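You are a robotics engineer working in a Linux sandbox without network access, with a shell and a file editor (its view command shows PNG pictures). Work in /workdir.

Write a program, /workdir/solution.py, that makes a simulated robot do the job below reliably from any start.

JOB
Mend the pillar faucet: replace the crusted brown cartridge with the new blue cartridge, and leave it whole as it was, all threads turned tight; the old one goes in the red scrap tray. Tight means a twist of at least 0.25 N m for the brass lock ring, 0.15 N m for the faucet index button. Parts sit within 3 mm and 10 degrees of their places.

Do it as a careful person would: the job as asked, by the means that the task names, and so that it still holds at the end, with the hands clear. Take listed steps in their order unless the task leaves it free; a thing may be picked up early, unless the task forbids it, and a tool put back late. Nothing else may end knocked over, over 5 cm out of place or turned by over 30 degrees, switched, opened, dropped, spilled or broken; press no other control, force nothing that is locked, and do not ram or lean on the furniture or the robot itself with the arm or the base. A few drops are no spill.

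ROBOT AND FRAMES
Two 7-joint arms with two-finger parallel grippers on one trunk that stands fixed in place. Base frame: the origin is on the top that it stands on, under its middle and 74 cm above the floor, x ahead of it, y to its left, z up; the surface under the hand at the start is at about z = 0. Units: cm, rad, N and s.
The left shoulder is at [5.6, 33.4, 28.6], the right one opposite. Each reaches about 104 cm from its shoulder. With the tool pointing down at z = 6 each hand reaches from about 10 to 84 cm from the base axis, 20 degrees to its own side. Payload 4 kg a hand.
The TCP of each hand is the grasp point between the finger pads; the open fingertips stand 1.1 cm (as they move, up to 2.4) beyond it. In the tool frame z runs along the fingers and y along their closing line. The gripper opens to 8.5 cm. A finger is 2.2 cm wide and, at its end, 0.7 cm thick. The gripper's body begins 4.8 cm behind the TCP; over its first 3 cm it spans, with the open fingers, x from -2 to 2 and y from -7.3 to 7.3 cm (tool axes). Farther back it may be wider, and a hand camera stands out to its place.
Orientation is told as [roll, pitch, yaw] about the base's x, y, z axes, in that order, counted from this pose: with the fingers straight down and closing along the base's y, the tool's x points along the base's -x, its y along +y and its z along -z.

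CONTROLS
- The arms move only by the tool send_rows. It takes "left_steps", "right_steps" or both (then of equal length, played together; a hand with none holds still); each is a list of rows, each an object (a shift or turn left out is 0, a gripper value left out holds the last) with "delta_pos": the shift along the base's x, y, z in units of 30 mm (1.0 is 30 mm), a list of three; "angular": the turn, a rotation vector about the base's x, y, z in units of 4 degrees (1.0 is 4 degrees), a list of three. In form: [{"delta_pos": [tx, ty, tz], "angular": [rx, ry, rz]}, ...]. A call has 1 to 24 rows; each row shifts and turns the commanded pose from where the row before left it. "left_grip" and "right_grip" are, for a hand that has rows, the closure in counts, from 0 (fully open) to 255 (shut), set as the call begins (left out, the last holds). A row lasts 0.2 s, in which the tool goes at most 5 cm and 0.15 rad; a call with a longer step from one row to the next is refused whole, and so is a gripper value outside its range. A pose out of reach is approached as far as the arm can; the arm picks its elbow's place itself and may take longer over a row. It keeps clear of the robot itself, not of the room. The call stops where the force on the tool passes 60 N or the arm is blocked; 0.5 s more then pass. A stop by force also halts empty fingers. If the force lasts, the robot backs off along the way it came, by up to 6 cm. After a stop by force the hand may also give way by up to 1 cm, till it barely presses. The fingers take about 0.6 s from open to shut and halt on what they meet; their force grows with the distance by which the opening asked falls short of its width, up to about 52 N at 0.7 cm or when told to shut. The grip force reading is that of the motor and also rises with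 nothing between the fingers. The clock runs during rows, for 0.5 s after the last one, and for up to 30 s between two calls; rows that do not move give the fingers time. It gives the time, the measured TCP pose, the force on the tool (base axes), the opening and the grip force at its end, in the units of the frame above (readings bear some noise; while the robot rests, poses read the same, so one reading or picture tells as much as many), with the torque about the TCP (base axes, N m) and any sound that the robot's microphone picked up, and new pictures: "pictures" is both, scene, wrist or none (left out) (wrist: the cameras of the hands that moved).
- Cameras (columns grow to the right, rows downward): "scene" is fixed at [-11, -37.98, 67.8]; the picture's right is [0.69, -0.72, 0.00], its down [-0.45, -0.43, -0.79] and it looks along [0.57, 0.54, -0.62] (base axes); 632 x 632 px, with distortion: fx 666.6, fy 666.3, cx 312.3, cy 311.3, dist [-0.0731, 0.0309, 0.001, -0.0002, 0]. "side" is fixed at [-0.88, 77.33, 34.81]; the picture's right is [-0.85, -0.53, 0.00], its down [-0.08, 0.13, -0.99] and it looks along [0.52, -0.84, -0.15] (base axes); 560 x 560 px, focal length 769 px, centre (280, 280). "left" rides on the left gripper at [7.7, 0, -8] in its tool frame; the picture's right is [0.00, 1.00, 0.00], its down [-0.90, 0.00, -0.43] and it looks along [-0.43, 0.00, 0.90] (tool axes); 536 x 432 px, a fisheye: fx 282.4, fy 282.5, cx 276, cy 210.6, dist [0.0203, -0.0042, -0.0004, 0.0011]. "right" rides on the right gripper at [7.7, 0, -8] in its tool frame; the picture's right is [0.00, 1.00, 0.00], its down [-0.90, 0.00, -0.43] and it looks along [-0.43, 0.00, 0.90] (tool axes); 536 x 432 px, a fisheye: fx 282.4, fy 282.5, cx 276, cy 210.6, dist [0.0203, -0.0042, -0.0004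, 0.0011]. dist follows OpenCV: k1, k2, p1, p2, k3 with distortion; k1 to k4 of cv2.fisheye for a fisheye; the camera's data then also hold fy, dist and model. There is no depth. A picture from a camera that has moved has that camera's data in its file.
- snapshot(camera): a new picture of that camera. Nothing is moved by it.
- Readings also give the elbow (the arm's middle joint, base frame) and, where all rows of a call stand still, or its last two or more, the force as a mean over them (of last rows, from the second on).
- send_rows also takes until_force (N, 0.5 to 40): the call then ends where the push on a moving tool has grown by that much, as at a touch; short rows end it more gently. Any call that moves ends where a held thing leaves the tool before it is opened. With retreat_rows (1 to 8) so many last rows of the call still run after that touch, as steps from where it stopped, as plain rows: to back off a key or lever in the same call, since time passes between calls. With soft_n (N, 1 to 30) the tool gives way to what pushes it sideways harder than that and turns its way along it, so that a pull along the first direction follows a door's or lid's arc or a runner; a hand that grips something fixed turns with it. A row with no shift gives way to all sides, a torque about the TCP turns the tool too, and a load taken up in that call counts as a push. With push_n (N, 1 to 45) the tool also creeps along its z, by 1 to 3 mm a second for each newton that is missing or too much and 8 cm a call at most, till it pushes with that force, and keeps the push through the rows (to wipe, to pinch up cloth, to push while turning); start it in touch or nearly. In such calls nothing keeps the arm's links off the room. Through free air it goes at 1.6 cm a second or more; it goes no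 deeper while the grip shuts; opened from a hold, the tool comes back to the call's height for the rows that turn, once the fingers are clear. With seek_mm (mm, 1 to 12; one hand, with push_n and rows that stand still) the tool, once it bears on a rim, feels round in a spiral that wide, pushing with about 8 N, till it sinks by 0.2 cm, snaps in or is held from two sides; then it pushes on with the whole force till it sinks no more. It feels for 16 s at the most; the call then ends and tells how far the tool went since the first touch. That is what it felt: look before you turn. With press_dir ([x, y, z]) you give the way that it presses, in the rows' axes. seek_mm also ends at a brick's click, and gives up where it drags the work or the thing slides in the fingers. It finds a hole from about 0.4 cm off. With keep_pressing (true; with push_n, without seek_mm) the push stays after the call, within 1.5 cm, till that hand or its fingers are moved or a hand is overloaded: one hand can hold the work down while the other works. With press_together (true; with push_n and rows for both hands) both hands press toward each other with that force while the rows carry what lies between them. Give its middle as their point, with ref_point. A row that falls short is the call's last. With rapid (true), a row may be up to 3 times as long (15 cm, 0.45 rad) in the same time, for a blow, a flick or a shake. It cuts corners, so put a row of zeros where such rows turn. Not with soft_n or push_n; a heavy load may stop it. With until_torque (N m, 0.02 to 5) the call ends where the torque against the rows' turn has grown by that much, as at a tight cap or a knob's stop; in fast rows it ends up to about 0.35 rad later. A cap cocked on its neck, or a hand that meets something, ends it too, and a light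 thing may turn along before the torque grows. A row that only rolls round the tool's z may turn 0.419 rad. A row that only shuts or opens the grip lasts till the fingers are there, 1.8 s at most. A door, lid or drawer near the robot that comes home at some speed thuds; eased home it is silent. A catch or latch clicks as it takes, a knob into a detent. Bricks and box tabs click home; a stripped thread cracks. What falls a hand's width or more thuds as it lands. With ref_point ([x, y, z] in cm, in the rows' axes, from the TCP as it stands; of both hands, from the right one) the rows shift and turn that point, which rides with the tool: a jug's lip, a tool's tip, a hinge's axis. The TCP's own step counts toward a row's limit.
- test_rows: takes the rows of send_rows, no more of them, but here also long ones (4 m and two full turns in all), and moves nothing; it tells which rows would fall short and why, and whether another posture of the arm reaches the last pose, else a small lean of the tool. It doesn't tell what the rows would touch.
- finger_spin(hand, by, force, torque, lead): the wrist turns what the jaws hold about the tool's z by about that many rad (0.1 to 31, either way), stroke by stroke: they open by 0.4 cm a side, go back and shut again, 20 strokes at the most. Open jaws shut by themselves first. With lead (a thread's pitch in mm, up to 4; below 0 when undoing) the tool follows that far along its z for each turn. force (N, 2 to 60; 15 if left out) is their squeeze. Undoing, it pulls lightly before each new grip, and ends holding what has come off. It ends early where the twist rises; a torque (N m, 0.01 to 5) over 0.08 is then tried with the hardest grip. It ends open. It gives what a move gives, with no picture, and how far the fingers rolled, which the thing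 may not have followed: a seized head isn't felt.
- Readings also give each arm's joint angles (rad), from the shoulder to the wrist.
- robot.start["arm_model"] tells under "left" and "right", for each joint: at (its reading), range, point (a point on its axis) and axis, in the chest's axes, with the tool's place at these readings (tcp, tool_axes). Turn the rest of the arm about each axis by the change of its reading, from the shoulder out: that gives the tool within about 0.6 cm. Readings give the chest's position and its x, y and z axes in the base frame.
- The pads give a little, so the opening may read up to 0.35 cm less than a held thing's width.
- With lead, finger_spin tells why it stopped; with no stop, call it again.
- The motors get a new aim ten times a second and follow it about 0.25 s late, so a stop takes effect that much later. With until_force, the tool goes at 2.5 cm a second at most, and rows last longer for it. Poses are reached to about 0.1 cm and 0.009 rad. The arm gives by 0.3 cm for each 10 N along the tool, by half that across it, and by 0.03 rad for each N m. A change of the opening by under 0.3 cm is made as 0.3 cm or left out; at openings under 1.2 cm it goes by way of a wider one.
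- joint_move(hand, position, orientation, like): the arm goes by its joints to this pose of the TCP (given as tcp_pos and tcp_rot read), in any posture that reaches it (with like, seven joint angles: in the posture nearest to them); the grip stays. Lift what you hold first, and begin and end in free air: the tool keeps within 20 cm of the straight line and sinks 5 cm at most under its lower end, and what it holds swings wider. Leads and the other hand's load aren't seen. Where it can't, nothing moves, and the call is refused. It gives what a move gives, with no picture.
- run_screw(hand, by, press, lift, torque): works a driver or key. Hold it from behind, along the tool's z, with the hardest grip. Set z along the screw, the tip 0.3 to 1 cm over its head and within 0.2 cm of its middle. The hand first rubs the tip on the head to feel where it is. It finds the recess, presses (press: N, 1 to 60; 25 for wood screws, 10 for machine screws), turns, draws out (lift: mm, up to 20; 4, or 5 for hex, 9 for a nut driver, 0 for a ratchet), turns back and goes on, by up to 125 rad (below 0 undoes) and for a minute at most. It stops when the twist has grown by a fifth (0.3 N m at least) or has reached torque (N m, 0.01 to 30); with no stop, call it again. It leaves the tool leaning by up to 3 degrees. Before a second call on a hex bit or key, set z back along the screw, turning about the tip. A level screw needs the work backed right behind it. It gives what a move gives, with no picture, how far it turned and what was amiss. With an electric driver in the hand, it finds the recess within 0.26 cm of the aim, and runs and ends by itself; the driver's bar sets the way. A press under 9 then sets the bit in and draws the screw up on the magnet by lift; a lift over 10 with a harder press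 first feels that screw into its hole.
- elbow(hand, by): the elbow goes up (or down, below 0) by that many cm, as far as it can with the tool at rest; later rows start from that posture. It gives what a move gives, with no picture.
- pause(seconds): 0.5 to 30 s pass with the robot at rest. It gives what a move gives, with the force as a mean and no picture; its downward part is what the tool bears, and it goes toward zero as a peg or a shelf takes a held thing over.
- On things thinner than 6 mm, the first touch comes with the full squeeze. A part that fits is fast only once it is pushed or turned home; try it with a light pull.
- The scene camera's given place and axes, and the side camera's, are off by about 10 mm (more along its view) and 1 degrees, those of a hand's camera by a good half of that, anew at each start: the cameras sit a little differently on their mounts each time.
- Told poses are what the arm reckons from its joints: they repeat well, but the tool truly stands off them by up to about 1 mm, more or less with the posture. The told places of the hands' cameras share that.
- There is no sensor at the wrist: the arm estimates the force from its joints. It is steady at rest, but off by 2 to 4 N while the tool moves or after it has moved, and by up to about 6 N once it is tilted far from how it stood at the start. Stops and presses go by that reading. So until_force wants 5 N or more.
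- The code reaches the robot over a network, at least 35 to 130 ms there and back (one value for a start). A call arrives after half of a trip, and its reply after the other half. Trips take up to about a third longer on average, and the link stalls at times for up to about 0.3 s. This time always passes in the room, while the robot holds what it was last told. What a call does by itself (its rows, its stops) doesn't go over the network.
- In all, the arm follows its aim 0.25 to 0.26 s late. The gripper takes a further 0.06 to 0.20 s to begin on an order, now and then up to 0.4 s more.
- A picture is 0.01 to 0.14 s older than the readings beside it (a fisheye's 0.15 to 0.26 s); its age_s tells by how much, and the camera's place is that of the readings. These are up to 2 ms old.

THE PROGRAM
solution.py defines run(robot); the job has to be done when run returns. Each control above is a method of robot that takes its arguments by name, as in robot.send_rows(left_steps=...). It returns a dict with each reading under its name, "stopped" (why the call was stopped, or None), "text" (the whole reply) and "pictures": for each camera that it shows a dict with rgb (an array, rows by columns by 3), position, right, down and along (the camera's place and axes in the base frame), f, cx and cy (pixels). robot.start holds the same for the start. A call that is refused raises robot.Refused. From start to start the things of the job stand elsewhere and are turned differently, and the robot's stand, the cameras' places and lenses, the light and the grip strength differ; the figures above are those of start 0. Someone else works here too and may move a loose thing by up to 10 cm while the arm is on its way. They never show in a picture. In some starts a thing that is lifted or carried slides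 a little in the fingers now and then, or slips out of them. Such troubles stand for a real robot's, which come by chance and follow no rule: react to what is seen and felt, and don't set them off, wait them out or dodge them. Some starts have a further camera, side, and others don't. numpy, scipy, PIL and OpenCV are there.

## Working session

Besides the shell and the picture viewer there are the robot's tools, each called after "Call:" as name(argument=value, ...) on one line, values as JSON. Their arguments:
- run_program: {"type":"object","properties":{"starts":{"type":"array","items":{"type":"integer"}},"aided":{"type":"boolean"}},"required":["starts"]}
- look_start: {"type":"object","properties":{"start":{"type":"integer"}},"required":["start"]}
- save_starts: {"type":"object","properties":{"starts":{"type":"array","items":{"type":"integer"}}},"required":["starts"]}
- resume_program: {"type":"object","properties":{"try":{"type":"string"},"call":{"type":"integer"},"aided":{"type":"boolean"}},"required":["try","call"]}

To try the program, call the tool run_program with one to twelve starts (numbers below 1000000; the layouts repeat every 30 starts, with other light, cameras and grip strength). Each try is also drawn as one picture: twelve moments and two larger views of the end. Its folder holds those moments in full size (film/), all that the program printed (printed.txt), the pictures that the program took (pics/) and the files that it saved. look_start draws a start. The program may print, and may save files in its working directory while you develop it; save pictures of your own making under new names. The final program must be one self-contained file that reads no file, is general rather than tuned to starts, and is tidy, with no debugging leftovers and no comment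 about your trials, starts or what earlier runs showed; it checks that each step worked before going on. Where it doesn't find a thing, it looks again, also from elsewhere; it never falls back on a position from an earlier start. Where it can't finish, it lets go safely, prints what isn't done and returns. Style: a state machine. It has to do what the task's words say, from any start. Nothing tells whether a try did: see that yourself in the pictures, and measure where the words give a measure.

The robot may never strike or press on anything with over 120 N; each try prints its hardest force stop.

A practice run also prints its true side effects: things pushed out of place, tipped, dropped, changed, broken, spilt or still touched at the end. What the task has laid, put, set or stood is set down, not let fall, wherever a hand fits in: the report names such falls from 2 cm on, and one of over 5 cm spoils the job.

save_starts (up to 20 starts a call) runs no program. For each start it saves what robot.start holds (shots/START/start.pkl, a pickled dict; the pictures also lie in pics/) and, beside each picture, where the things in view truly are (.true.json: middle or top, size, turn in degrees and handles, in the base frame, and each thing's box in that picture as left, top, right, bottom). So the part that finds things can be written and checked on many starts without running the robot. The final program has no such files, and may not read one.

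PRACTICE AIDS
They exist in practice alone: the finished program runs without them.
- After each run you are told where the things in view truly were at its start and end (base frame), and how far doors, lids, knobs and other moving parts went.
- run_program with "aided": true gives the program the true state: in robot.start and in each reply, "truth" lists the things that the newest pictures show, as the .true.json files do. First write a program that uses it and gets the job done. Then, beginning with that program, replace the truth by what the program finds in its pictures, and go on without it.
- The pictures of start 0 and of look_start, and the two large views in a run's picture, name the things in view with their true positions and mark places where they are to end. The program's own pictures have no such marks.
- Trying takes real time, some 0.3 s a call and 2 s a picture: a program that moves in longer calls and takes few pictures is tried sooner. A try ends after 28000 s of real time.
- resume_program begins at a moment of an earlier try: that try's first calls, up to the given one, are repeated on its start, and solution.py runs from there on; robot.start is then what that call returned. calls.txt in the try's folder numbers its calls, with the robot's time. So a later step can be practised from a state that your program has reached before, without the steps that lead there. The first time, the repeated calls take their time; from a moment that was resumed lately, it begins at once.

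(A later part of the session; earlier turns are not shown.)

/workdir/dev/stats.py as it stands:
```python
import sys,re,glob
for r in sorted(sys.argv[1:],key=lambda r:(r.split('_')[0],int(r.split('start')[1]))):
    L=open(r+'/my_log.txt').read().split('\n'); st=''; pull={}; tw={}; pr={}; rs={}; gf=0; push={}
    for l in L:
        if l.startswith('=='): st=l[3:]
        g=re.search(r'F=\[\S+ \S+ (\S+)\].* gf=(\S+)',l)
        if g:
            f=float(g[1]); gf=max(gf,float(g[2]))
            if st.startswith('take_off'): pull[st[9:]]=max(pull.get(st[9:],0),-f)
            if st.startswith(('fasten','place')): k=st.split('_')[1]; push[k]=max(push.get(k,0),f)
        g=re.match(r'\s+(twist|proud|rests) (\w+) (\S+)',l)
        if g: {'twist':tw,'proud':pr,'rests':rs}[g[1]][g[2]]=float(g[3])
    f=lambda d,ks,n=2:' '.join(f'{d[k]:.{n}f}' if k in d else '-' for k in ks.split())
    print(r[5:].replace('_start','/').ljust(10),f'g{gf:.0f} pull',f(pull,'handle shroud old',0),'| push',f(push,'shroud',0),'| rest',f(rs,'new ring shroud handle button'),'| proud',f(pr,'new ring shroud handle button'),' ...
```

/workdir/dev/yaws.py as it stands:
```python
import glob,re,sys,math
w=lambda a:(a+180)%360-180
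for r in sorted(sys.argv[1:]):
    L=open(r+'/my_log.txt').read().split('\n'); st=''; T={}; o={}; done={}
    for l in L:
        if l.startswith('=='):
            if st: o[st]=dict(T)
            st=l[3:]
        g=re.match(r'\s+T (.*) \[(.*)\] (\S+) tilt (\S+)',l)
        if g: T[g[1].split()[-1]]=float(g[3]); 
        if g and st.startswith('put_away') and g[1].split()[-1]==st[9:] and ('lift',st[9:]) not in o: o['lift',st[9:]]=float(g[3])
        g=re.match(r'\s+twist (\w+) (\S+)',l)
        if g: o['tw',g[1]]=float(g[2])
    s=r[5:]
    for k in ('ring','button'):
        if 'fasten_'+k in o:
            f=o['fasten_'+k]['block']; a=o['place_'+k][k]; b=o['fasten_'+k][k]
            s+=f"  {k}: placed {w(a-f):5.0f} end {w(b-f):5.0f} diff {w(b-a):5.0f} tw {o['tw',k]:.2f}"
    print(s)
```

Call:
run_program(starts=[90,91,92,93,94,95,96,97,98,99,100,101], aided=true)

```text
start 90: the program ran to its end; ended at 858 s after 477 calls; force stops 0; side effects: none; picture: runs/036_start90/film.png
truly, at the start (base frame, cm): pillar faucet on its stone block middle [38.1, 8.5, 5.4], turned -96.0 degrees; new blue cartridge middle [26.8, 4.0, 4.8], turned -164.0 degrees; cross handle middle [37.9, 6.5, 12.8], turned -96.0 degrees; faucet bell shroud middle [37.9, 6.5, 10.3], turned -96.0 degrees; faucet index button middle [37.9, 6.5, 14.4], turned -96.0 degrees; red scrap tray top [30.6, -9.4, 1.2], turned -90.0 degrees; red scrap tray middle [30.6, -9.4, 2.0], turned -90.0 degrees; faucet leaflet middle [61.1, 4.4, 13.3], turned -92.0 degrees; grey work board middle [34.2, 7.6, 0.4], turned -90.0 degrees; left sliding door middle [80.0, 7.0, 29.5], slid to 51.9 (shut 0.0, open 51.9)
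truly, at the end (base frame, cm): pillar faucet on its stone block middle [38.2, 8.6, 5.4], turned -96.0 degrees; new blue cartridge middle [38.0, 6.6, 10.7], turned -96.0 degrees; cross handle middle [38.0, 6.7, 12.8], turned -96.0 degrees; faucet bell shroud middle [38.0, 6.6, 10.3], turned -95.0 degrees; faucet index button middle [38.0, 6.6, 14.4], turned -101.0 degrees; crusted brown cartridge middle [30.5, -9.2, 5.2], turned -113.0 degrees; red scrap tray top [30.7, -9.3, 1.2], turned -90.0 degrees; grey work board middle [34.3, 7.7, 0.4], turned -90.0 degrees; faucet leaflet middle [61.1, 4.4, 13.3], turned -92.0 degrees; red scrap tray middle [30.7, -9.3, 2.0], turned -90.0 degrees; left sliding door middle [80.0, 7.0, 29.5], slid to 51.9 (shut 0.0, open 51.9)
truly, parts that move: left sliding door slides from 0 (shut) to 519 (open) mm: 519 at the start, 519 to 519 on the way, 519 at the end

start 91: the program ran to its end; ended at 981 s after 555 calls; force stops 0; side effects: none; picture: runs/036_start91/film.png
truly, at the start (base frame, cm): pillar faucet on its stone block middle [27.2, 10.9, 5.4], turned -92.0 degrees; new blue cartridge middle [22.6, 31.0, 4.8], turned 138.0 degrees; cross handle middle [27.2, 8.9, 12.8], turned -92.0 degrees; faucet bell shroud middle [27.2, 8.9, 10.3], turned -92.0 degrees; faucet index button middle [27.2, 8.9, 14.4], turned -92.0 degrees; red scrap tray top [29.5, -5.1, 1.2], turned -87.0 degrees; red scrap tray middle [29.5, -5.1, 2.0], turned -87.0 degrees; faucet leaflet middle [61.5, 2.4, 13.3], turned -89.0 degrees; grey work board middle [32.0, 12.1, 0.4], turned -87.0 degrees; left sliding door middle [80.0, 17.0, 29.5], slid to 51.9 (shut 0.0, open 51.9)
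truly, at the end (base frame, cm): pillar faucet on its stone block middle [27.5, 10.9, 5.4], turned -91.0 degrees; new blue cartridge middle [27.5, 8.9, 10.7], turned -91.0 degrees; cross handle middle [27.5, 9.0, 12.8], turned -91.0 degrees; faucet bell shroud middle [27.5, 8.9, 10.3], turned -93.0 degrees; faucet index button middle [27.5, 8.9, 14.4], turned -91.0 degrees; crusted brown cartridge middle [29.5, -4.8, 5.2], turned -107.0 degrees; red scrap tray top [29.6, -5.0, 1.2], turned -87.0 degrees; grey work board middle [32.1, 12.2, 0.4], turned -87.0 degrees; red scrap tray middle [29.6, -5.0, 2.0], turned -87.0 degrees; faucet leaflet middle [61.5, 2.4, 13.3], turned -89.0 degrees
truly, parts that move: left sliding door slides from 0 (shut) to 519 (open) mm: 519 at the start, 519 to 519 on the way, 519 at the end
!! PICK shroud the bell shroud is no longer where it wa

start 92: the program ran to its end; ended at 843 s after 480 calls; force stops 0; side effects: none; picture: runs/036_start92/film.png
truly, at the start (base frame, cm): pillar faucet on its stone block middle [32.8, 9.3, 5.4], turned -84.0 degrees; new blue cartridge middle [25.9, 29.3, 4.8], turned 68.0 degrees; cross handle middle [33.0, 7.3, 12.8], turned -84.0 degrees; faucet bell shroud middle [33.0, 7.3, 10.3], turned -84.0 degrees; faucet index button middle [33.0, 7.3, 14.4], turned -84.0 degrees; red scrap tray top [26.0, -7.5, 1.2], turned -97.0 degrees; faucet leaflet middle [61.4, 9.3, 13.3], turned -89.0 degrees; left sliding door middle [80.0, 17.0, 29.5], slid to 51.9 (shut 0.0, open 51.9); red scrap tray middle [26.0, -7.5, 2.0], turned -97.0 degrees; grey work board middle [31.6, 8.9, 0.4], turned -97.0 degrees
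truly, at the end (base frame, cm): pillar faucet on its stone block middle [32.7, 9.2, 5.4], turned -84.0 degrees; new blue cartridge middle [32.9, 7.3, 10.7], turned -85.0 degrees; cross handle middle [32.9, 7.2, 12.8], turned -85.0 degrees; faucet bell shroud middle [32.9, 7.2, 10.3], turned -81.0 degrees; faucet index button middle [32.9, 7.2, 14.4], turned -94.0 degrees; crusted brown cartridge middle [25.8, -7.4, 5.2], turned -100.0 degrees; red scrap tray top [25.9, -7.5, 1.2], turned -97.0 degrees; grey work board middle [31.6, 8.9, 0.4], turned -97.0 degrees; red scrap tray middle [25.9, -7.5, 2.0], turned -97.0 degrees; faucet leaflet middle [61.4, 9.3, 13.3], turned -89.0 degrees
truly, parts that move: left sliding door slides from 0 (shut) to 519 (open) mm: 519 at the start, 519 to 519 on the way, 519 at the end

start 93: the program ran to its end; ended at 839 s after 476 calls; force stops 0; side effects: none; picture: runs/036_start93/film.png
truly, at the start (base frame, cm): pillar faucet on its stone block middle [32.9, 11.3, 5.4], turned -115.0 degrees; new blue cartridge middle [23.4, 26.8, 4.8], turned 47.0 degrees; cross handle middle [32.0, 9.5, 12.8], turned -115.0 degrees; faucet bell shroud middle [32.0, 9.5, 10.3], turned -115.0 degrees; faucet index button middle [32.0, 9.5, 14.4], turned -115.0 degrees; red scrap tray top [26.5, -4.9, 1.2], turned -95.0 degrees; red scrap tray middle [26.5, -4.9, 2.0], turned -95.0 degrees; grey work board middle [31.5, 11.8, 0.4], turned -95.0 degrees; faucet leaflet middle [61.2, 15.4, 13.3], turned -88.0 degrees
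truly, at the end (base frame, cm): pillar faucet on its stone block middle [32.9, 11.3, 5.4], turned -115.0 degrees; new blue cartridge middle [32.1, 9.5, 10.7], turned -116.0 degrees; cross handle middle [32.1, 9.5, 12.8], turned -115.0 degrees; faucet bell shroud middle [32.1, 9.5, 10.3], turned -116.0 degrees; faucet index button middle [32.1, 9.5, 14.4], turned -113.0 degrees; crusted brown cartridge middle [26.5, -4.9, 5.2], turned -132.0 degrees; red scrap tray top [26.6, -4.8, 1.2], turned -95.0 degrees; grey work board middle [31.5, 11.8, 0.4], turned -95.0 degrees; red scrap tray middle [26.6, -4.8, 2.0], turned -95.0 degrees; faucet leaflet middle [61.2, 15.4, 13.3], turned -88.0 degrees
truly, parts that move: left sliding door slides from 0 (shut) to 519 (open) mm: 519 at the start, 519 to 519 on the way, 519 at the end

start 94: the program ran to its end; ended at 859 s after 498 calls; force stops 0; side effects: none; picture: runs/036_start94/film.png
truly, at the start (base frame, cm): pillar faucet on its stone block middle [29.7, 9.6, 5.4], turned -79.0 degrees; new blue cartridge middle [18.6, 23.0, 4.8], turned -77.0 degrees; cross handle middle [30.1, 7.7, 12.8], turned -79.0 degrees; faucet bell shroud middle [30.1, 7.7, 10.3], turned -79.0 degrees; faucet index button middle [30.1, 7.7, 14.4], turned -79.0 degrees; red scrap tray top [24.7, -8.0, 1.2], turned -88.0 degrees; left sliding door middle [75.0, 22.0, 29.5], slid to 51.9 (shut 0.0, open 51.9); faucet leaflet middle [54.7, 8.3, 13.3], turned -89.0 degrees; red scrap tray middle [24.7, -8.0, 2.0], turned -88.0 degrees; grey work board middle [27.7, 9.1, 0.4], turned -88.0 degrees
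truly, at the end (base frame, cm): pillar faucet on its stone block middle [29.8, 9.6, 5.4], turned -80.0 degrees; new blue cartridge middle [30.2, 7.7, 10.7], turned -80.0 degrees; cross handle middle [30.1, 7.6, 12.8], turned -80.0 degrees; faucet bell shroud middle [30.1, 7.6, 10.3], turned -79.0 degrees; faucet index button middle [30.1, 7.6, 14.4], turned -116.0 degrees; crusted brown cartridge middle [24.6, -7.9, 5.2], turned -95.0 degrees; red scrap tray top [24.7, -8.0, 1.2], turned -88.0 degrees; grey work board middle [27.7, 9.1, 0.4], turned -88.0 degrees; faucet leaflet middle [54.7, 8.3, 13.3], turned -89.0 degrees; red scrap tray middle [24.7, -8.0, 2.0], turned -88.0 degrees
truly, parts that move: left sliding door slides from 0 (shut) to 519 (open) mm: 519 at the start, 519 to 519 on the way, 519 at the end

start 95: the program ran to its end; ended at 1066 s after 653 calls; force stops 0; side effects: none; picture: runs/036_start95/film.png
truly, at the start (base frame, cm): pillar faucet on its stone block middle [32.4, 7.9, 5.4], turned -69.0 degrees; new blue cartridge middle [24.4, 25.2, 4.8], turned 178.0 degrees; cross handle middle [33.1, 6.1, 12.8], turned -69.0 degrees; faucet bell shroud middle [33.1, 6.1, 10.3], turned -69.0 degrees; faucet index button middle [33.1, 6.1, 14.4], turned -69.0 degrees; red scrap tray top [28.2, -9.2, 1.2], turned -93.0 degrees; faucet leaflet middle [58.8, 14.6, 13.3], turned -89.0 degrees; red scrap tray middle [28.2, -9.2, 2.0], turned -93.0 degrees; grey work board middle [32.4, 7.6, 0.4], turned -93.0 degrees; left sliding door middle [80.0, 17.0, 29.5], slid to 51.9 (shut 0.0, open 51.9)
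truly, at the end (base frame, cm): pillar faucet on its stone block middle [32.5, 8.1, 5.4], turned -69.0 degrees; new blue cartridge middle [33.2, 6.2, 10.7], turned -70.0 degrees; cross handle middle [33.2, 6.2, 12.8], turned -70.0 degrees; faucet bell shroud middle [33.2, 6.2, 10.3], turned -68.0 degrees; faucet index button middle [33.2, 6.2, 14.4], turned -72.0 degrees; crusted brown cartridge middle [28.0, -9.1, 5.2], turned -84.0 degrees; red scrap tray top [28.2, -9.1, 1.2], turned -93.0 degrees; grey work board middle [32.5, 7.7, 0.4], turned -93.0 degrees; red scrap tray middle [28.2, -9.1, 2.0], turned -93.0 degrees; faucet leaflet middle [58.8, 14.6, 13.3], turned -89.0 degrees
truly, parts that move: left sliding door slides from 0 (shut) to 519 (open) mm: 519 at the start, 519 to 519 on the way, 519 at the end
!! PLACE new the part slipped out of the fingers
!! PICK button the index button is no longer where it w

start 96: the program ran to its end; ended at 881 s after 509 calls; force stops 0; side effects: none; picture: runs/036_start96/film.png
truly, at the start (base frame, cm): pillar faucet on its stone block middle [31.4, 12.3, 5.4], turned -92.0 degrees; new blue cartridge middle [23.6, 29.7, 4.8], turned 70.0 degrees; cross handle middle [31.4, 10.3, 12.8], turned -92.0 degrees; faucet bell shroud middle [31.4, 10.3, 10.3], turned -92.0 degrees; faucet index button middle [31.4, 10.3, 14.4], turned -92.0 degrees; red scrap tray top [30.0, -6.6, 1.2], turned -85.0 degrees; faucet leaflet middle [60.9, 16.6, 13.3], turned -93.0 degrees; red scrap tray middle [30.0, -6.6, 2.0], turned -85.0 degrees; grey work board middle [32.0, 10.6, 0.4], turned -85.0 degrees; left sliding door middle [80.0, 17.0, 29.5], slid to 51.9 (shut 0.0, open 51.9)
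truly, at the end (base frame, cm): pillar faucet on its stone block middle [31.5, 12.4, 5.4], turned -92.0 degrees; new blue cartridge middle [31.4, 10.5, 10.7], turned -92.0 degrees; cross handle middle [31.4, 10.5, 12.8], turned -93.0 degrees; faucet bell shroud middle [31.4, 10.4, 10.3], turned -92.0 degrees; faucet index button middle [31.4, 10.4, 14.4], turned -87.0 degrees; crusted brown cartridge middle [29.9, -6.5, 5.2], turned -107.0 degrees; red scrap tray top [30.0, -6.5, 1.2], turned -85.0 degrees; grey work board middle [32.0, 10.7, 0.4], turned -85.0 degrees; red scrap tray middle [30.0, -6.5, 2.0], turned -85.0 degrees; faucet leaflet middle [60.9, 16.6, 13.3], turned -93.0 degrees
truly, parts that move: left sliding door slides from 0 (shut) to 519 (open) mm: 519 at the start, 519 to 519 on the way, 519 at the end

start 97: the program ran to its end; ended at 907 s after 511 calls; force stops 0; side effects: none; picture: runs/036_start97/film.png
truly, at the start (base frame, cm): pillar faucet on its stone block middle [29.0, 7.3, 5.4], turned -86.0 degrees; new blue cartridge middle [19.3, 5.5, 4.8], turned 176.0 degrees; cross handle middle [29.2, 5.3, 12.8], turned -86.0 degrees; faucet bell shroud middle [29.2, 5.3, 10.3], turned -86.0 degrees; faucet index button middle [29.2, 5.3, 14.4], turned -86.0 degrees; red scrap tray top [26.2, -12.3, 1.2], turned -88.0 degrees; faucet leaflet middle [56.3, 16.5, 13.3], turned -90.0 degrees; red scrap tray middle [26.2, -12.3, 2.0], turned -88.0 degrees; left sliding door middle [75.0, 17.0, 29.5], slid to 51.9 (shut 0.0, open 51.9); grey work board middle [29.0, 4.8, 0.4], turned -88.0 degrees
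truly, at the end (base frame, cm): pillar faucet on its stone block middle [29.1, 7.1, 5.4], turned -87.0 degrees; new blue cartridge middle [29.3, 5.2, 10.7], turned -87.0 degrees; cross handle middle [29.2, 5.1, 12.8], turned -87.0 degrees; faucet bell shroud middle [29.2, 5.1, 10.3], turned -87.0 degrees; faucet index button middle [29.2, 5.1, 14.4], turned -88.0 degrees; crusted brown cartridge middle [26.0, -12.3, 5.2], turned -102.0 degrees; red scrap tray top [26.2, -12.3, 1.2], turned -88.0 degrees; grey work board middle [29.0, 4.8, 0.4], turned -88.0 degrees; red scrap tray middle [26.2, -12.3, 2.0], turned -88.0 degrees; faucet leaflet middle [56.3, 16.5, 13.3], turned -90.0 degrees
truly, parts that move: left sliding door slides from 0 (shut) to 519 (open) mm: 519 at the start, 519 to 519 on the way, 519 at the end
!! PICK ring the lock ring is no longer where it was

start 98: the program ran to its end; ended at 904 s after 517 calls; force stops 0; side effects: none; picture: runs/036_start98/film.png
truly, at the start (base frame, cm): pillar faucet on its stone block middle [31.2, 15.7, 5.4], turned -111.0 degrees; new blue cartridge middle [16.3, 22.9, 4.8], turned -153.0 degrees; cross handle middle [30.4, 13.8, 12.8], turned -111.0 degrees; faucet bell shroud middle [30.4, 13.8, 10.3], turned -111.0 degrees; faucet index button middle [30.4, 13.8, 14.4], turned -111.0 degrees; red scrap tray top [25.4, -2.2, 1.2], turned -89.0 degrees; faucet leaflet middle [54.5, 12.2, 13.3], turned -88.0 degrees; red scrap tray middle [25.4, -2.2, 2.0], turned -89.0 degrees; grey work board middle [28.7, 14.9, 0.4], turned -89.0 degrees; left sliding door middle [75.0, 17.0, 29.5], slid to 51.9 (shut 0.0, open 51.9)
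truly, at the end (base frame, cm): pillar faucet on its stone block middle [31.2, 15.6, 5.4], turned -112.0 degrees; new blue cartridge middle [30.5, 13.8, 10.7], turned -112.0 degrees; cross handle middle [30.5, 13.7, 12.8], turned -112.0 degrees; faucet bell shroud middle [30.5, 13.7, 10.3], turned -113.0 degrees; faucet index button middle [30.5, 13.7, 14.4], turned -109.0 degrees; crusted brown cartridge middle [25.3, -2.2, 5.2], turned -128.0 degrees; red scrap tray top [25.4, -2.2, 1.2], turned -89.0 degrees; grey work board middle [28.8, 14.8, 0.4], turned -89.0 degrees; faucet leaflet middle [54.5, 12.2, 13.3], turned -88.0 degrees; red scrap tray middle [25.4, -2.2, 2.0], turned -89.0 degrees; left sliding door middle [75.0, 17.0, 29.5], slid to 51.9 (shut 0.0, open 51.9)
truly, parts that move: left sliding door slides from 0 (shut) to 519 (open) mm: 519 at the start, 519 to 519 on the way, 519 at the end

start 99: the program ran to its end; ended at 939 s after 530 calls; force stops 0; side effects: none; picture: runs/036_start99/film.png
truly, at the start (base frame, cm): pillar faucet on its stone block middle [31.7, 9.2, 5.4], turned -82.0 degrees; new blue cartridge middle [23.3, 27.1, 4.8], turned 20.0 degrees; cross handle middle [32.0, 7.2, 12.8], turned -82.0 degrees; faucet bell shroud middle [32.0, 7.2, 10.3], turned -82.0 degrees; faucet index button middle [32.0, 7.2, 14.4], turned -82.0 degrees; red scrap tray top [29.8, -6.7, 1.2], turned -88.0 degrees; faucet leaflet middle [59.5, 26.3, 13.3], turned -89.0 degrees; red scrap tray middle [29.8, -6.7, 2.0], turned -88.0 degrees; grey work board middle [32.6, 10.5, 0.4], turned -88.0 degrees; left sliding door middle [80.0, 22.0, 29.5], slid to 51.9 (shut 0.0, open 51.9)
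truly, at the end (base frame, cm): pillar faucet on its stone block middle [31.7, 9.3, 5.4], turned -82.0 degrees; new blue cartridge middle [32.0, 7.3, 10.7], turned -83.0 degrees; cross handle middle [32.0, 7.3, 12.8], turned -83.0 degrees; faucet bell shroud middle [32.0, 7.3, 10.3], turned -82.0 degrees; faucet index button middle [32.0, 7.3, 14.4], turned -90.0 degrees; crusted brown cartridge middle [29.5, -6.5, 5.2], turned -98.0 degrees; red scrap tray top [29.8, -6.6, 1.2], turned -88.0 degrees; grey work board middle [32.6, 10.6, 0.4], turned -88.0 degrees; red scrap tray middle [29.8, -6.6, 2.0], turned -88.0 degrees; faucet leaflet middle [59.5, 26.3, 13.3], turned -89.0 degrees
truly, parts that move: left sliding door slides from 0 (shut) to 519 (open) mm: 519 at the start, 519 to 519 on the way, 519 at the end; heated towel rail switch slides from 0 (shut) to 13 (open) mm: 0 at the start, 0 to 0 on the way, 0 at the end
!! PICK shroud the bell shroud is no longer where it wa

start 100: the program ran to its end; ended at 874 s after 500 calls; force stops 0; side effects: none; picture: runs/036_start100/film.png
truly, at the start (base frame, cm): pillar faucet on its stone block middle [36.0, 12.0, 5.4], turned -81.0 degrees; new blue cartridge middle [20.7, 7.1, 4.8], turned -138.0 degrees; cross handle middle [36.3, 10.0, 12.8], turned -81.0 degrees; faucet bell shroud middle [36.3, 10.0, 10.3], turned -81.0 degrees; faucet index button middle [36.3, 10.0, 14.4], turned -81.0 degrees; red scrap tray top [30.0, -7.6, 1.2], turned -86.0 degrees; red scrap tray middle [30.0, -7.6, 2.0], turned -86.0 degrees; faucet leaflet middle [60.5, 5.7, 13.3], turned -90.0 degrees; grey work board middle [32.3, 9.6, 0.4], turned -86.0 degrees; left sliding door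 middle [80.0, 17.0, 29.5], slid to 51.9 (shut 0.0, open 51.9)
truly, at the end (base frame, cm): pillar faucet on its stone block middle [36.2, 12.0, 5.4], turned -82.0 degrees; new blue cartridge middle [36.4, 10.1, 10.7], turned -82.0 degrees; cross handle middle [36.4, 10.1, 12.8], turned -83.0 degrees; faucet bell shroud middle [36.4, 10.1, 10.3], turned -83.0 degrees; faucet index button middle [36.4, 10.1, 14.4], turned -78.0 degrees; crusted brown cartridge middle [30.0, -7.3, 5.2], turned -98.0 degrees; red scrap tray top [30.1, -7.5, 1.2], turned -86.0 degrees; grey work board middle [32.4, 9.7, 0.4], turned -86.0 degrees; faucet leaflet middle [60.5, 5.7, 13.3], turned -90.0 degrees; red scrap tray middle [30.1, -7.5, 2.0], turned -86.0 degrees; left sliding door middle [80.0, 17.0, 29.5], slid to 51.9 (shut 0.0, open 51.9)
truly, parts that move: left sliding door slides from 0 (shut) to 519 (open) mm: 519 at the start, 519 to 519 on the way, 519 at the end

start 101: the program ran to its end; ended at 902 s after 515 calls; force stops 0; side effects: none; picture: runs/036_start101/film.png
truly, at the start (base frame, cm): pillar faucet on its stone block middle [31.1, 13.2, 5.4], turned -94.0 degrees; new blue cartridge middle [23.6, 37.1, 4.8], turned -125.0 degrees; cross handle middle [30.9, 11.2, 12.8], turned -94.0 degrees; faucet bell shroud middle [30.9, 11.2, 10.3], turned -94.0 degrees; faucet index button middle [30.9, 11.2, 14.4], turned -94.0 degrees; red scrap tray top [23.9, -3.4, 1.2], turned -93.0 degrees; red scrap tray middle [23.9, -3.4, 2.0], turned -93.0 degrees; left sliding door middle [75.0, 17.0, 29.5], slid to 51.9 (shut 0.0, open 51.9); faucet leaflet middle [56.0, 12.2, 13.3], turned -88.0 degrees; grey work board middle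 [28.5, 13.3, 0.4], turned -93.0 degrees
truly, at the end (base frame, cm): pillar faucet on its stone block middle [31.1, 13.3, 5.4], turned -95.0 degrees; new blue cartridge middle [31.0, 11.3, 10.7], turned -95.0 degrees; cross handle middle [31.0, 11.3, 12.8], turned -95.0 degrees; faucet bell shroud middle [30.9, 11.3, 10.3], turned -94.0 degrees; faucet index button middle [30.9, 11.3, 14.4], turned -93.0 degrees; crusted brown cartridge middle [23.8, -3.3, 5.2], turned -109.0 degrees; red scrap tray top [24.0, -3.3, 1.2], turned -93.0 degrees; grey work board middle [28.5, 13.4, 0.4], turned -93.0 degrees; faucet leaflet middle [56.0, 12.2, 13.3], turned -88.0 degrees; red scrap tray middle [24.0, -3.3, 2.0], turned -93.0 degrees; left sliding door middle [75.0, 17.0, 29.5], slid to 51.9 (shut 0.0, open 51.9)
truly, parts that move: left sliding door slides from 0 (shut) to 519 (open) mm: 519 at the start, 519 to 519 on the way, 519 at the end
```

```bash
cd /workdir; python dev/stats.py runs/036_* | cut -c1-190; python dev/yaws.py runs/036_* | cut -c1-160; grep -c "leant" runs/036_*/my_log.txt | grep -v ":0"
```

```text
036/90     g38 pull 2 2 12 | push 15 | rest -0.19 0.01 -0.02 -0.17 0.06 | proud 0.15 -0.06 0.05 0.08 0.08 | tw 0.64 0.43 | 1  
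036/91     g44 pull 0 1 1 | push 23 | rest 0.18 -0.02 -0.06 -0.05 -0.05 | proud 0.23 0.01 0.10 0.15 0.11 | tw 0.49 0.47 | 1  
036/92     g42 pull 1 2 1 | push 26 | rest 0.14 -0.11 0.00 -0.03 0.05 | proud 0.18 -0.02 0.07 0.12 0.13 | tw 0.65 0.29 | 1  
036/93     g51 pull 2 1 6 | push 20 | rest 0.13 -0.07 -0.12 0.03 0.07 | proud 0.15 -0.03 0.03 0.11 0.09 | tw 0.65 0.46 | 1  
036/94     g51 pull 3 2 9 | push 34 | rest 0.12 -0.04 -0.07 -0.06 0.09 | proud 0.20 -0.02 0.07 0.09 0.11 | tw 0.72 0.29 | 1  
036/95     g48 pull 2 2 4 | push 38 | rest 0.03 -0.01 0.02 -0.07 0.07 | proud 0.16 -0.02 0.05 0.11 0.11 | tw 0.77 0.23 | 1  thud
036/96     g39 pull 0 2 2 | push 32 | rest 0.01 0.06 0.08 -0.09 0.09 | proud 0.16 -0.02 0.06 0.11 0.10 | tw 0.56 0.43 | 1  
036/97     g45 pull 0 0 8 | push 34 | rest 0.01 0.11 -0.11 -0.09 0.07 | proud 0.18 -0.04 0.07 0.11 0.10 | tw 0.52 0.31 | 1  
036/98     g40 pull 1 1 12 | push 40 | rest 0.54 0.68 -0.03 -0.11 0.12 | proud 0.18 -0.02 0.09 0.12 0.13 | tw 0.64 0.41 | 1  
036/99     g42 pull 1 0 1 | push 29 | rest 0.09 -0.10 -0.05 -0.02 0.07 | proud 0.16 -0.05 0.05 0.11 0.11 | tw 0.82 0.33 | 1  
036/100    g46 pull 0 1 9 | push 24 | rest 0.09 0.19 -0.09 -0.04 0.07 | proud 0.22 -0.04 0.06 0.13 0.11 | tw 0.86 0.25 | 1  
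036/101    g42 pull 2 1 2 | push 35 | rest 0.10 -0.11 0.04 0.06 0.07 | proud 0.21 0.00 0.10 0.14 0.13 | tw 0.65 0.32 | 1  
036_start100  ring: placed    15 end   -37 diff   -52 tw 0.86  button: placed    16 end     4 diff   -12 tw 0.25
036_start101  ring: placed    11 end     4 diff    -7 tw 0.65  button: placed     9 end     1 diff    -8 tw 0.32
036_start90  ring: placed    14 end     5 diff    -9 tw 0.64  button: placed     6 end    -5 diff   -11 tw 0.43
036_start91  ring: placed    12 end     6 diff    -6 tw 0.49  button: placed    11 end     0 diff   -11 tw 0.47
036_start92  ring: placed     9 end     1 diff    -8 tw 0.65  button: placed    -1 end   -10 diff    -9 tw 0.29
036_start93  ring: placed    13 end     5 diff    -8 tw 0.65  button: placed    13 end     2 diff   -11 tw 0.46
036_start94  ring: placed    16 end     6 diff   -10 tw 0.72  button: placed   -33 end   -37 diff    -4 tw 0.29
036_start95  ring: placed    12 end     2 diff   -10 tw 0.77  button: placed     7 end    -3 diff   -10 tw 0.23
036_start96  ring: placed    11 end     7 diff    -4 tw 0.56  button: placed    14 end     5 diff    -9 tw 0.43
036_start97  ring: placed    12 end     6 diff    -6 tw 0.52  button: placed    12 end    -2 diff   -14 tw 0.31
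036_start98  ring: placed    11 end   155 diff   144 tw 0.64  button: placed    12 end     2 diff   -10 tw 0.41
036_start99  ring: placed    14 end     4 diff   -10 tw 0.82  button: placed     3 end    -8 diff   -11 tw 0.33
```

```bash
cd /workdir && grep -n "T faucet index\|^== .*button\|twist button\|rests button" runs/036_start94/my_log.txt | cut -c1-140; awk '/== take_off_button/{f=1} /== put_away_button/{f=0} f' runs/036_start94/my_log.txt | cut -c1-150 | tail -n +8 | head -60
```

```text
1:== survey_button
13:     T faucet index button [30.1, 7.7, 14.4] -79.0 tilt 0
49:== take_off_button
90:== put_away_button
95:     T faucet index button [19.3, 7.4, 17.5] -66.0 tilt 0
107:     T faucet index button [19.3, 7.4, 1.5] -66.0 tilt 0
614:== pick_button
633:== place_button
638:     T faucet index button [30.2, 7.6, 17.5] -112.0 tilt 1
645:   rests button 0.09
646:== fasten_button
683:   twist button 0.29
693:     T faucet index button [30.1, 7.6, 14.4] -116.0 tilt 0
     find new [19.01 22.84] 0.0 fit 0.74 
[34.8] r n=1 d=[0.01 -0.01 -0.0] w=-0.00 o=None: p=[30.09 7.7 19.5] rot=[0.0 -0.002 -2.105] F=[0.9 -1.0 0.7] Tz=0.0 w=4.33 gf=0.1 j7=-0.131 e=[20 -18 
[35.6] r n=1 d=[0.0 0.0 0.0] w=0.00 o=None: p=[30.09 7.7 19.5] rot=[0.0 -0.002 -2.105] F=[0.9 -1.0 0.8] Tz=0.0 w=4.33 gf=0.1 j7=-0.131 e=[20 -18 65]
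[36.9] r n=4 d=[0.0 0.0 -1.9] w=0.00 o=None: p=[30.07 7.7 17.57] rot=[0.0 -0.003 -2.105] F=[-1.1 -1.4 2.5] Tz=0.17 w=4.33 gf=0.0 j7=-0.138 e=[20 -17 6
[38.3] r n=4 d=[0.0 0.0 -1.2] w=0.00 o=None: p=[30.1 7.68 16.38] rot=[0.0 -0.003 -2.105] F=[0.0 -0.3 3.0] Tz=-0.06 w=4.33 gf=0.0 j7=-0.143 e=[21 -17 6
[39.4] r n=1 d=[0.0 0.0 0.0] w=0.00 o=0.0: p=[30.08 7.67 16.37] rot=[0.0 -0.003 -2.105] F=[0.3 -0.2 2.8] Tz=-0.04 w=2.6 gf=49.4 j7=-0.143 e=[21 -17 64
[40.6] r n=3 d=[0.0 0.0 0.0] w=0.24 o=None: p=[30.08 7.67 16.37] rot=[0.002 -0.002 -1.864] F=[0.3 0.7 0.5] Tz=0.11 w=2.48 gf=49.8 j7=0.04 e=[22 -17 64
[42.6] r n=5 d=[0.0 0.0 0.04] w=1.76 o=None: p=[30.13 7.66 16.41] rot=[0.002 0.002 -0.103] F=[-1.7 -0.4 0.0] Tz=0.13 w=2.48 gf=49.5 j7=1.306 e=[35 -22
[43.7] r n=1 d=[0.0 0.0 0.0] w=0.00 o=3.65: p=[30.13 7.67 16.41] rot=[0.002 0.002 -0.103] F=[-1.2 0.2 0.6] Tz=-0.01 w=3.64 gf=0.1 j7=1.306 e=[35 -22 5
[47.2] r n=10 d=[0.0 0.0 0.0] w=-4.00 o=None: p=[30.0 7.7 16.45] rot=[0.002 0.003 2.176] F=[1.3 -1.3 0.8] Tz=0.13 w=3.64 gf=0.0 j7=-1.227 e=[1 0 55]
[48.4] r n=1 d=[0.0 0.0 0.0] w=0.00 o=0.0: p=[30.11 7.64 16.43] rot=[0.004 0.003 2.176] F=[1.4 -0.5 0.9] Tz=0.03 w=2.48 gf=49.4 j7=-1.223 e=[1 0 55]
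[51.7] r n=10 d=[0.0 0.0 0.1] w=4.00 o=None: p=[30.04 7.65 16.53] rot=[0.007 0.0 -0.1] F=[-4.3 0.6 0.4] Tz=-0.04 w=2.48 gf=50.2 j7=1.105 e=[42 -22 48]
[53.0] r n=1 d=[0.0 0.0 0.0] w=0.00 o=3.65: p=[30.08 7.64 16.53] rot=[0.007 0.0 -0.101] F=[1.3 -0.4 -0.6] Tz=0.12 w=3.64 gf=0.1 j7=1.107 e=[42 -22 48]
[56.6] r n=10 d=[0.0 0.0 0.0] w=-4.00 o=None: p=[30.06 7.7 16.54] rot=[-0.003 0.004 2.175] F=[-1.4 1.1 1.2] Tz=0.11 w=3.64 gf=0.1 j7=-1.225 e=[0 0 55]
[57.8] r n=1 d=[0.0 0.0 0.0] w=0.00 o=0.0: p=[30.08 7.68 16.54] rot=[-0.002 0.004 2.175] F=[-1.6 0.3 1.0] Tz=0.05 w=2.52 gf=49.7 j7=-1.223 e=[1 0 55]
[61.1] r n=10 d=[0.0 0.0 0.1] w=4.00 o=None: p=[30.08 7.67 16.63] rot=[0.005 -0.002 -0.099] F=[-4.2 0.4 -0.6] Tz=0.17 w=2.48 gf=50.0 j7=1.105 e=[42 -2
[62.6] r n=1 d=[0.0 0.0 0.0] w=0.00 o=3.65: p=[30.11 7.66 16.62] rot=[0.005 -0.002 -0.101] F=[2.3 -0.1 -0.3] Tz=0.05 w=3.64 gf=0.1 j7=1.107 e=[42 -22 
[66.7] r n=10 d=[0.0 0.0 0.0] w=-4.00 o=None: p=[30.2 7.65 16.64] rot=[0.005 0.0 2.178] F=[-1.0 0.1 0.9] Tz=-0.11 w=3.64 gf=0.1 j7=-1.223 e=[1 0 55]
[68.6] r n=1 d=[0.0 0.0 0.0] w=0.00 o=0.0: p=[30.16 7.63 16.63] rot=[0.007 0.0 2.178] F=[0.8 -1.2 0.6] Tz=-0.07 w=2.48 gf=49.4 j7=-1.223 e=[1 0 55]
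[71.9] r n=10 d=[0.0 0.0 0.1] w=4.00 o=None: p=[30.05 7.68 16.69] rot=[0.007 -0.002 -0.099] F=[-4.9 0.8 -0.7] Tz=-0.15 w=2.48 gf=49.4 j7=1.105 e=[42 -
[73.4] r n=1 d=[0.0 0.0 0.0] w=0.00 o=3.65: p=[30.06 7.66 16.68] rot=[0.007 -0.002 -0.101] F=[1.3 1.9 -0.2] Tz=-0.2 w=3.64 gf=0.1 j7=1.105 e=[41 -22 4
[77.5] r n=10 d=[0.0 0.0 0.0] w=-4.00 o=None: p=[30.16 7.64 16.72] rot=[0.0 -0.002 2.178] F=[-1.7 0.5 -0.7] Tz=0.04 w=3.64 gf=0.0 j7=-1.218 e=[1 -1 55
[78.6] r n=1 d=[0.0 0.0 0.0] w=0.00 o=0.0: p=[30.14 7.63 16.73] rot=[0.0 -0.002 2.178] F=[-2.1 0.2 -0.6] Tz=0.04 w=2.48 gf=49.6 j7=-1.218 e=[1 -1 55]
[81.9] r n=10 d=[0.0 0.0 0.1] w=4.00 o=None: p=[30.08 7.67 16.84] rot=[0.004 0.007 -0.103] F=[-7.2 -1.2 -0.2] Tz=-0.11 w=2.48 gf=49.7 j7=1.112 e=[42 -
[83.3] r n=1 d=[0.0 0.0 0.0] w=0.00 o=3.65: p=[30.06 7.65 16.83] rot=[0.007 0.007 -0.101] F=[0.8 -0.9 -1.6] Tz=0.08 w=3.64 gf=0.0 j7=1.112 e=[42 -22 4
[86.6] r n=10 d=[0.0 0.0 0.0] w=-4.00 o=None: p=[30.08 7.67 16.82] rot=[-0.002 -0.002 2.178] F=[0.9 -0.3 -1.2] Tz=0.05 w=3.64 gf=0.0 j7=-1.223 e=[1 -1
[88.5] r n=1 d=[0.0 0.0 0.0] w=0.00 o=0.0: p=[30.16 7.6 16.81] rot=[0.0 0.0 2.178] F=[2.2 -2.4 -1.2] Tz=0.17 w=2.48 gf=50.2 j7=-1.223 e=[1 -1 55]
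[91.8] r n=10 d=[0.0 0.0 0.1] w=4.00 o=None: p=[30.08 7.65 16.88] rot=[0.005 0.002 -0.098] F=[-3.4 0.5 0.3] Tz=-0.07 w=2.48 gf=49.6 j7=1.108 e=[42 -22
[93.2] r n=1 d=[0.0 0.0 0.0] w=0.00 o=3.65: p=[30.11 7.65 16.89] rot=[0.007 0.002 -0.101] F=[0.4 0.3 0.1] Tz=-0.1 w=3.64 gf=0.1 j7=1.108 e=[42 -22 48]
[97.2] r n=10 d=[0.0 0.0 0.0] w=-4.00 o=None: p=[30.15 7.67 16.92] rot=[-0.002 -0.002 2.178] F=[0.3 1.3 -2.0] Tz=-0.13 w=3.64 gf=0.1 j7=-1.227 e=[1 -1
[98.4] r n=1 d=[0.0 0.0 0.0] w=0.00 o=0.0: p=[30.15 7.64 16.91] rot=[0.004 0.0 2.178] F=[-0.2 0.7 -2.7] Tz=0.07 w=2.48 gf=49.5 j7=-1.229 e=[1 -1 55]
[101.7] r n=10 d=[0.0 0.0 0.1] w=4.00 o=None: p=[30.13 7.65 17.15] rot=[0.005 0.005 -0.098] F=[-5.2 1.1 -1.6] Tz=-0.23 w=2.48 gf=49.6 j7=1.115 e=[42 -
[103.0] r n=4 d=[0.0 0.0 0.4] w=0.00 o=None: p=[30.11 7.62 17.42] rot=[0.0 0.002 -0.104] F=[1.3 0.5 -0.9] Tz=0.03 w=2.48 gf=49.6 j7=1.112 e=[41 -22 48
[104.1] r n=2 d=[0.0 0.0 2.09] w=0.00 o=None: p=[30.12 7.63 19.53] rot=[0.0 0.002 -0.104] F=[1.8 -1.1 -1.9] Tz=0.03 w=2.48 gf=49.3 j7=1.134 e=[41 -22 
```

```bash
cd /workdir && sed -n '90,108p;614,646p' runs/036_start94/my_log.txt | cut -c1-165; echo; awk '/== place_ring/{f=1} /== pick_shroud/{f=0} f' runs/036_start98/my_log.txt | cut -c1-150 | sed -n '5,22p'
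```

```text
== put_away_button
[105.7] r n=3 d=[-10.96 -0.23 0.0] w=0.11 o=None: p=[19.16 7.39 19.5] rot=[0.002 0.002 0.005] F=[1.6 0.2 -0.6] Tz=0.02 w=2.48 gf=49.6 j7=0.951 e=[38 -18 52]
[108.8] r elbow: p=[19.18 7.39 19.52] rot=[0.003 0.0 0.005] F=[0.2 0.0 -0.7] Tz=-0.15 w=2.48 gf=49.9 j7=1.717 e=[16 -19 67]
[109.9] r n=3 d=[0.0 0.0 0.0] w=0.00 o=None: p=[19.19 7.39 19.5] rot=[0.002 0.002 0.005] F=[0.4 0.1 -0.8] Tz=-0.15 w=2.48 gf=49.4 j7=1.717 e=[16 -19 67]
   look 6
     T faucet index button [19.3, 7.4, 17.5] -66.0 tilt 0
     T crusted brown cartridge [30.1, 7.7, 10.7] -79.0 tilt 0
     find tray [24.27 -7.58] -1.55 fit 0.90 
     find new [18.49 22.31] -0.0 fit 0.76 
[115.4] r n=24 d=[-0.03 0.03 -11.78] w=-0.00 o=None: p=[19.19 7.38 7.75] rot=[0.002 0.002 0.005] F=[-0.8 0.3 1.7] Tz=0.0 w=2.48 gf=50.1 j7=1.614 e=[19 -13 63]
[117.2] r n=6 d=[-0.01 0.01 -2.94] w=0.00 o=None: p=[19.19 7.35 4.8] rot=[0.002 0.002 0.005] F=[1.2 0.5 1.0] Tz=0.04 w=2.48 gf=49.5 j7=1.613 e=[19 -11 62]
[119.7] r n=13 d=[0.0 0.0 -2.5] w=0.00 o=None: p=[19.21 7.41 3.48] rot=[0.002 0.002 0.005] F=[-0.6 0.9 2.1] Tz=0.05 w=2.48 gf=49.1 j7=1.599 e=[20 -10 61]
     | stopped in row 10 (right hand): the force on the tool changed by as much as was asked; the commanded pose now lies on the row's line, as far along as 
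[120.8] r n=1 d=[0.0 0.0 0.0] w=0.00 o=4.4: p=[19.21 7.41 3.47] rot=[0.002 0.002 0.005] F=[-0.4 1.1 1.3] Tz=0.05 w=4.35 gf=0.0 j7=1.599 e=[20 -10 61]
[122.5] r n=2 d=[0.0 0.0 2.72] w=0.00 o=None: p=[19.17 7.47 6.08] rot=[0.002 0.002 0.005] F=[0.9 -0.2 0.5] Tz=-0.02 w=4.33 gf=0.0 j7=1.614 e=[19 -11 62]
[123.7] r n=3 d=[0.0 0.0 0.0] w=0.00 o=None: p=[19.17 7.47 6.1] rot=[0.002 0.002 0.005] F=[0.9 -0.2 0.7] Tz=-0.02 w=4.33 gf=0.2 j7=1.614 e=[19 -11 62]
   look 7
     T faucet index button [19.3, 7.4, 1.5] -66.0 tilt 0
== take_off_handle
== pick_button
[745.4] r n=3 d=[-11.02 -0.19 0.0] w=0.09 o=4.4: p=[19.11 7.34 19.53] rot=[0.002 -0.002 -0.524] F=[2.2 0.5 1.1] Tz=-0.15 w=4.35 gf=0.1 j7=1.168 e=[16 -19 67]
[746.5] r n=3 d=[0.0 0.0 0.0] w=0.00 o=None: p=[19.19 7.38 19.51] rot=[0.0 0.002 -0.524] F=[1.6 0.9 0.6] Tz=-0.1 w=4.35 gf=0.0 j7=1.173 e=[16 -19 67]
   look 42
     find tray [24.34 -7.28] 1.59 fit 0.60 NO
     find button [19.24  7.43] 27.69 fit 0.89 
   seen button [19.24  7.46] 1406.3
[748.0] r n=4 d=[0.1 0.03 0.0] w=0.46 o=4.4: p=[19.26 7.47 19.54] rot=[0.003 0.0 -0.063] F=[0.5 0.1 -0.4] Tz=-0.23 w=4.35 gf=0.1 j7=1.573 e=[18 -20 67]
[753.3] r n=24 d=[0.0 -0.0 -11.82] w=-0.00 o=None: p=[19.25 7.41 7.75] rot=[0.002 0.0 -0.066] F=[-0.6 1.9 1.0] Tz=0.05 w=4.35 gf=0.0 j7=1.464 e=[21 -13 63]
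[754.5] r n=3 d=[0.0 -0.0 -1.48] w=0.00 o=None: p=[19.2 7.41 6.26] rot=[0.002 0.001 -0.066] F=[-0.1 1.4 0.6] Tz=-0.11 w=4.35 gf=0.1 j7=1.447 e=[21 -12 62]
[755.6] r n=3 d=[0.0 0.0 0.0] w=0.00 o=None: p=[19.23 7.43 6.28] rot=[0.002 0.0 -0.066] F=[-0.3 1.0 0.5] Tz=-0.13 w=4.35 gf=0.1 j7=1.447 e=[21 -12 62]
   look 43
     find button [19.24  7.46] 27.69 fit 0.89 
   seen button [19.26  7.43] 1406.3
[756.4] r n=1 d=[0.02 -0.02 0.0] w=-0.00 o=None: p=[19.23 7.43 6.28] rot=[0.002 0.0 -0.066] F=[-0.2 1.0 0.6] Tz=-0.13 w=4.35 gf=0.0 j7=1.447 e=[21 -12 62]
[757.6] r n=3 d=[0.0 0.0 -1.5] w=-0.00 o=None: p=[19.27 7.44 4.71] rot=[0.002 0.001 -0.066] F=[1.1 -0.6 0.3] Tz=-0.09 w=4.35 gf=0.1 j7=1.429 e=[21 -11 61]
[758.9] r n=4 d=[0.0 0.0 -1.2] w=-0.00 o=None: p=[19.22 7.39 3.55] rot=[0.002 0.001 -0.066] F=[0.3 1.3 1.0] Tz=0.04 w=4.35 gf=0.1 j7=1.417 e=[21 -10 61]
[760.1] r n=1 d=[0.0 0.0 0.0] w=0.00 o=0.0: p=[19.26 7.43 3.59] rot=[0.002 0.0 -0.065] F=[-0.5 0.9 -0.5] Tz=0.03 w=2.48 gf=49.8 j7=1.417 e=[21 -10 60]
[761.2] r n=3 d=[0.0 0.0 3.0] w=-0.00 o=None: p=[19.25 7.37 6.58] rot=[0.002 0.0 -0.066] F=[1.2 0.8 -0.7] Tz=0.0 w=2.48 gf=49.1 j7=1.445 e=[21 -12 62]
== place_button
[763.3] r n=4 d=[0.0 0.0 13.0] w=-0.00 o=None: p=[19.21 7.39 19.53] rot=[0.002 0.0 -0.065] F=[-0.2 1.3 -1.7] Tz=-0.1 w=2.48 gf=49.9 j7=1.58 e=[18 -20 67]
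[765.8] r n=6 d=[10.9 0.18 0.0] w=-0.81 o=None: p=[30.18 7.6 19.57] rot=[-0.002 0.003 -0.873] F=[0.5 0.7 -0.6] Tz=0.01 w=2.48 gf=49.8 j7=1.094 e=[20 -18 65]
[767.0] r n=3 d=[0.0 0.0 0.0] w=0.00 o=None: p=[30.18 7.59 19.55] rot=[-0.002 0.003 -0.873] F=[0.6 0.7 -0.5] Tz=0.01 w=2.48 gf=49.9 j7=1.094 e=[20 -18 65]
   look 44
     T faucet index button [30.2, 7.6, 17.5] -112.0 tilt 1
     find faucet [29.96  7.62] 1.72 fit 0.73 
   faucet [30.14  7.62] -80.2
     find tray [24.64 -7.58] 1.59 fit 0.88 
[767.8] r n=1 d=[-0.03 0.0 -1.3] w=-0.00 o=None: p=[30.14 7.58 18.24] rot=[-0.002 0.003 -0.873] F=[0.6 1.3 -0.2] Tz=0.04 w=2.48 gf=50.0 j7=1.087 e=[21 -18 65]
[770.2] r n=9 d=[0.0 0.0 -1.8] w=-0.00 o=None: p=[30.16 7.6 17.09] rot=[-0.002 0.003 -0.873] F=[-0.7 1.4 1.6] Tz=-0.06 w=2.48 gf=49.7 j7=1.082 e=[21 -17 65]
     | stopped in row 9 (right hand): the force on the tool changed by as much as was asked; the commanded pose now lies on the row's line, as far along as t
   rests button 0.09
== fasten_button

   look 32
     T brass lock ring [30.6, 13.6, 17.9] -100.0 tilt 0
     find faucet [30.38 13.63] 1.19 fit 0.82 
   faucet [30.5 13.6] -111.7
     find tray [25.29 -1.94] 1.58 fit 0.89 
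[540.4] r n=1 d=[0.12 -0.03 -1.55] w=0.00 o=None: p=[30.53 13.61 18.0] rot=[-0.001 -0.002 -0.381] F=[-0.2 1.0 -0.2] Tz=0.11 w=4.37 gf=39.1 j7=1.508 e=
[545.8] r n=24 d=[0.0 0.0 -4.72] w=0.00 o=None: p=[30.51 13.61 13.12] rot=[-0.003 -0.002 -0.379] F=[1.6 -1.4 0.9] Tz=0.1 w=4.37 gf=39.0 j7=1.487 e=[23
[547.2] r n=8 d=[0.0 0.0 -1.57] w=0.00 o=None: p=[30.55 13.65 12.93] rot=[0.002 -0.002 -0.378] F=[1.3 -1.8 1.8] Tz=0.08 w=4.32 gf=37.6 j7=1.487 e=[23 
     | stopped in row 5 (right hand): the force on the tool changed by as much as was asked; the commanded pose now lies on the row's line, as far alo
   rests ring 0.68
== fasten_ring
[548.0] r n=1 d=[0.0 0.0 0.0] w=0.00 o=4.0200000000000005: p=[30.48 13.6 12.95] rot=[0.002 -0.002 -0.378] F=[1.4 -1.7 1.5] Tz=0.06 w=4.32 gf=20.2 j7=1
[551.6] r n=9 d=[0.0 0.0 -0.12] w=-3.68 o=None: p=[30.48 13.63 12.92] rot=[-0.004 0.0 2.23] F=[0.2 -1.5 0.0] Tz=0.05 w=4.32 gf=19.9 j7=-1.335 e=[3 1 5
[552.6] r n=1 d=[0.0 0.0 0.0] w=0.00 o=5.470000000000001: p=[30.47 13.64 12.89] rot=[-0.004 0.0 2.233] F=[0.6 -1.7 0.6] Tz=0.04 w=5.36 gf=0.1 j7=-1.33
[553.3] r n=1 d=[0.0 0.0 -0.68] w=-0.00 o=None: p=[30.59 13.59 12.16] rot=[-0.004 0.0 2.233] F=[1.8 -1.4 1.7] Tz=0.09 w=5.36 gf=0.1 j7=-1.33 e=[4 1 53
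[557.1] r n=10 d=[0.0 0.0 0.0] w=4.00 o=None: p=[30.56 13.63 12.15] rot=[0.0 0.002 -0.053] F=[0.8 -1.8 1.3] Tz=0.06 w=5.36 gf=0.0 j7=1.34 e=[36 -16 52
[558.2] r n=1 d=[0.0 0.0 0.0] w=0.00 o=4.0200000000000005: p=[30.51 13.71 12.25] rot=[0.003 0.0 -0.052] F=[1.2 1.8 2.6] Tz=0.01 w=4.45 gf=19.7 j7=1.33
[561.9] r n=10 d=[0.0 0.0 -0.13] w=-4.00 o=None: p=[30.37 13.78 12.1] rot=[-0.004 -0.005 2.225] F=[-2.2 0.4 0.8] Tz=0.07 w=4.45 gf=19.2 j7=-1.335 e=[3
```

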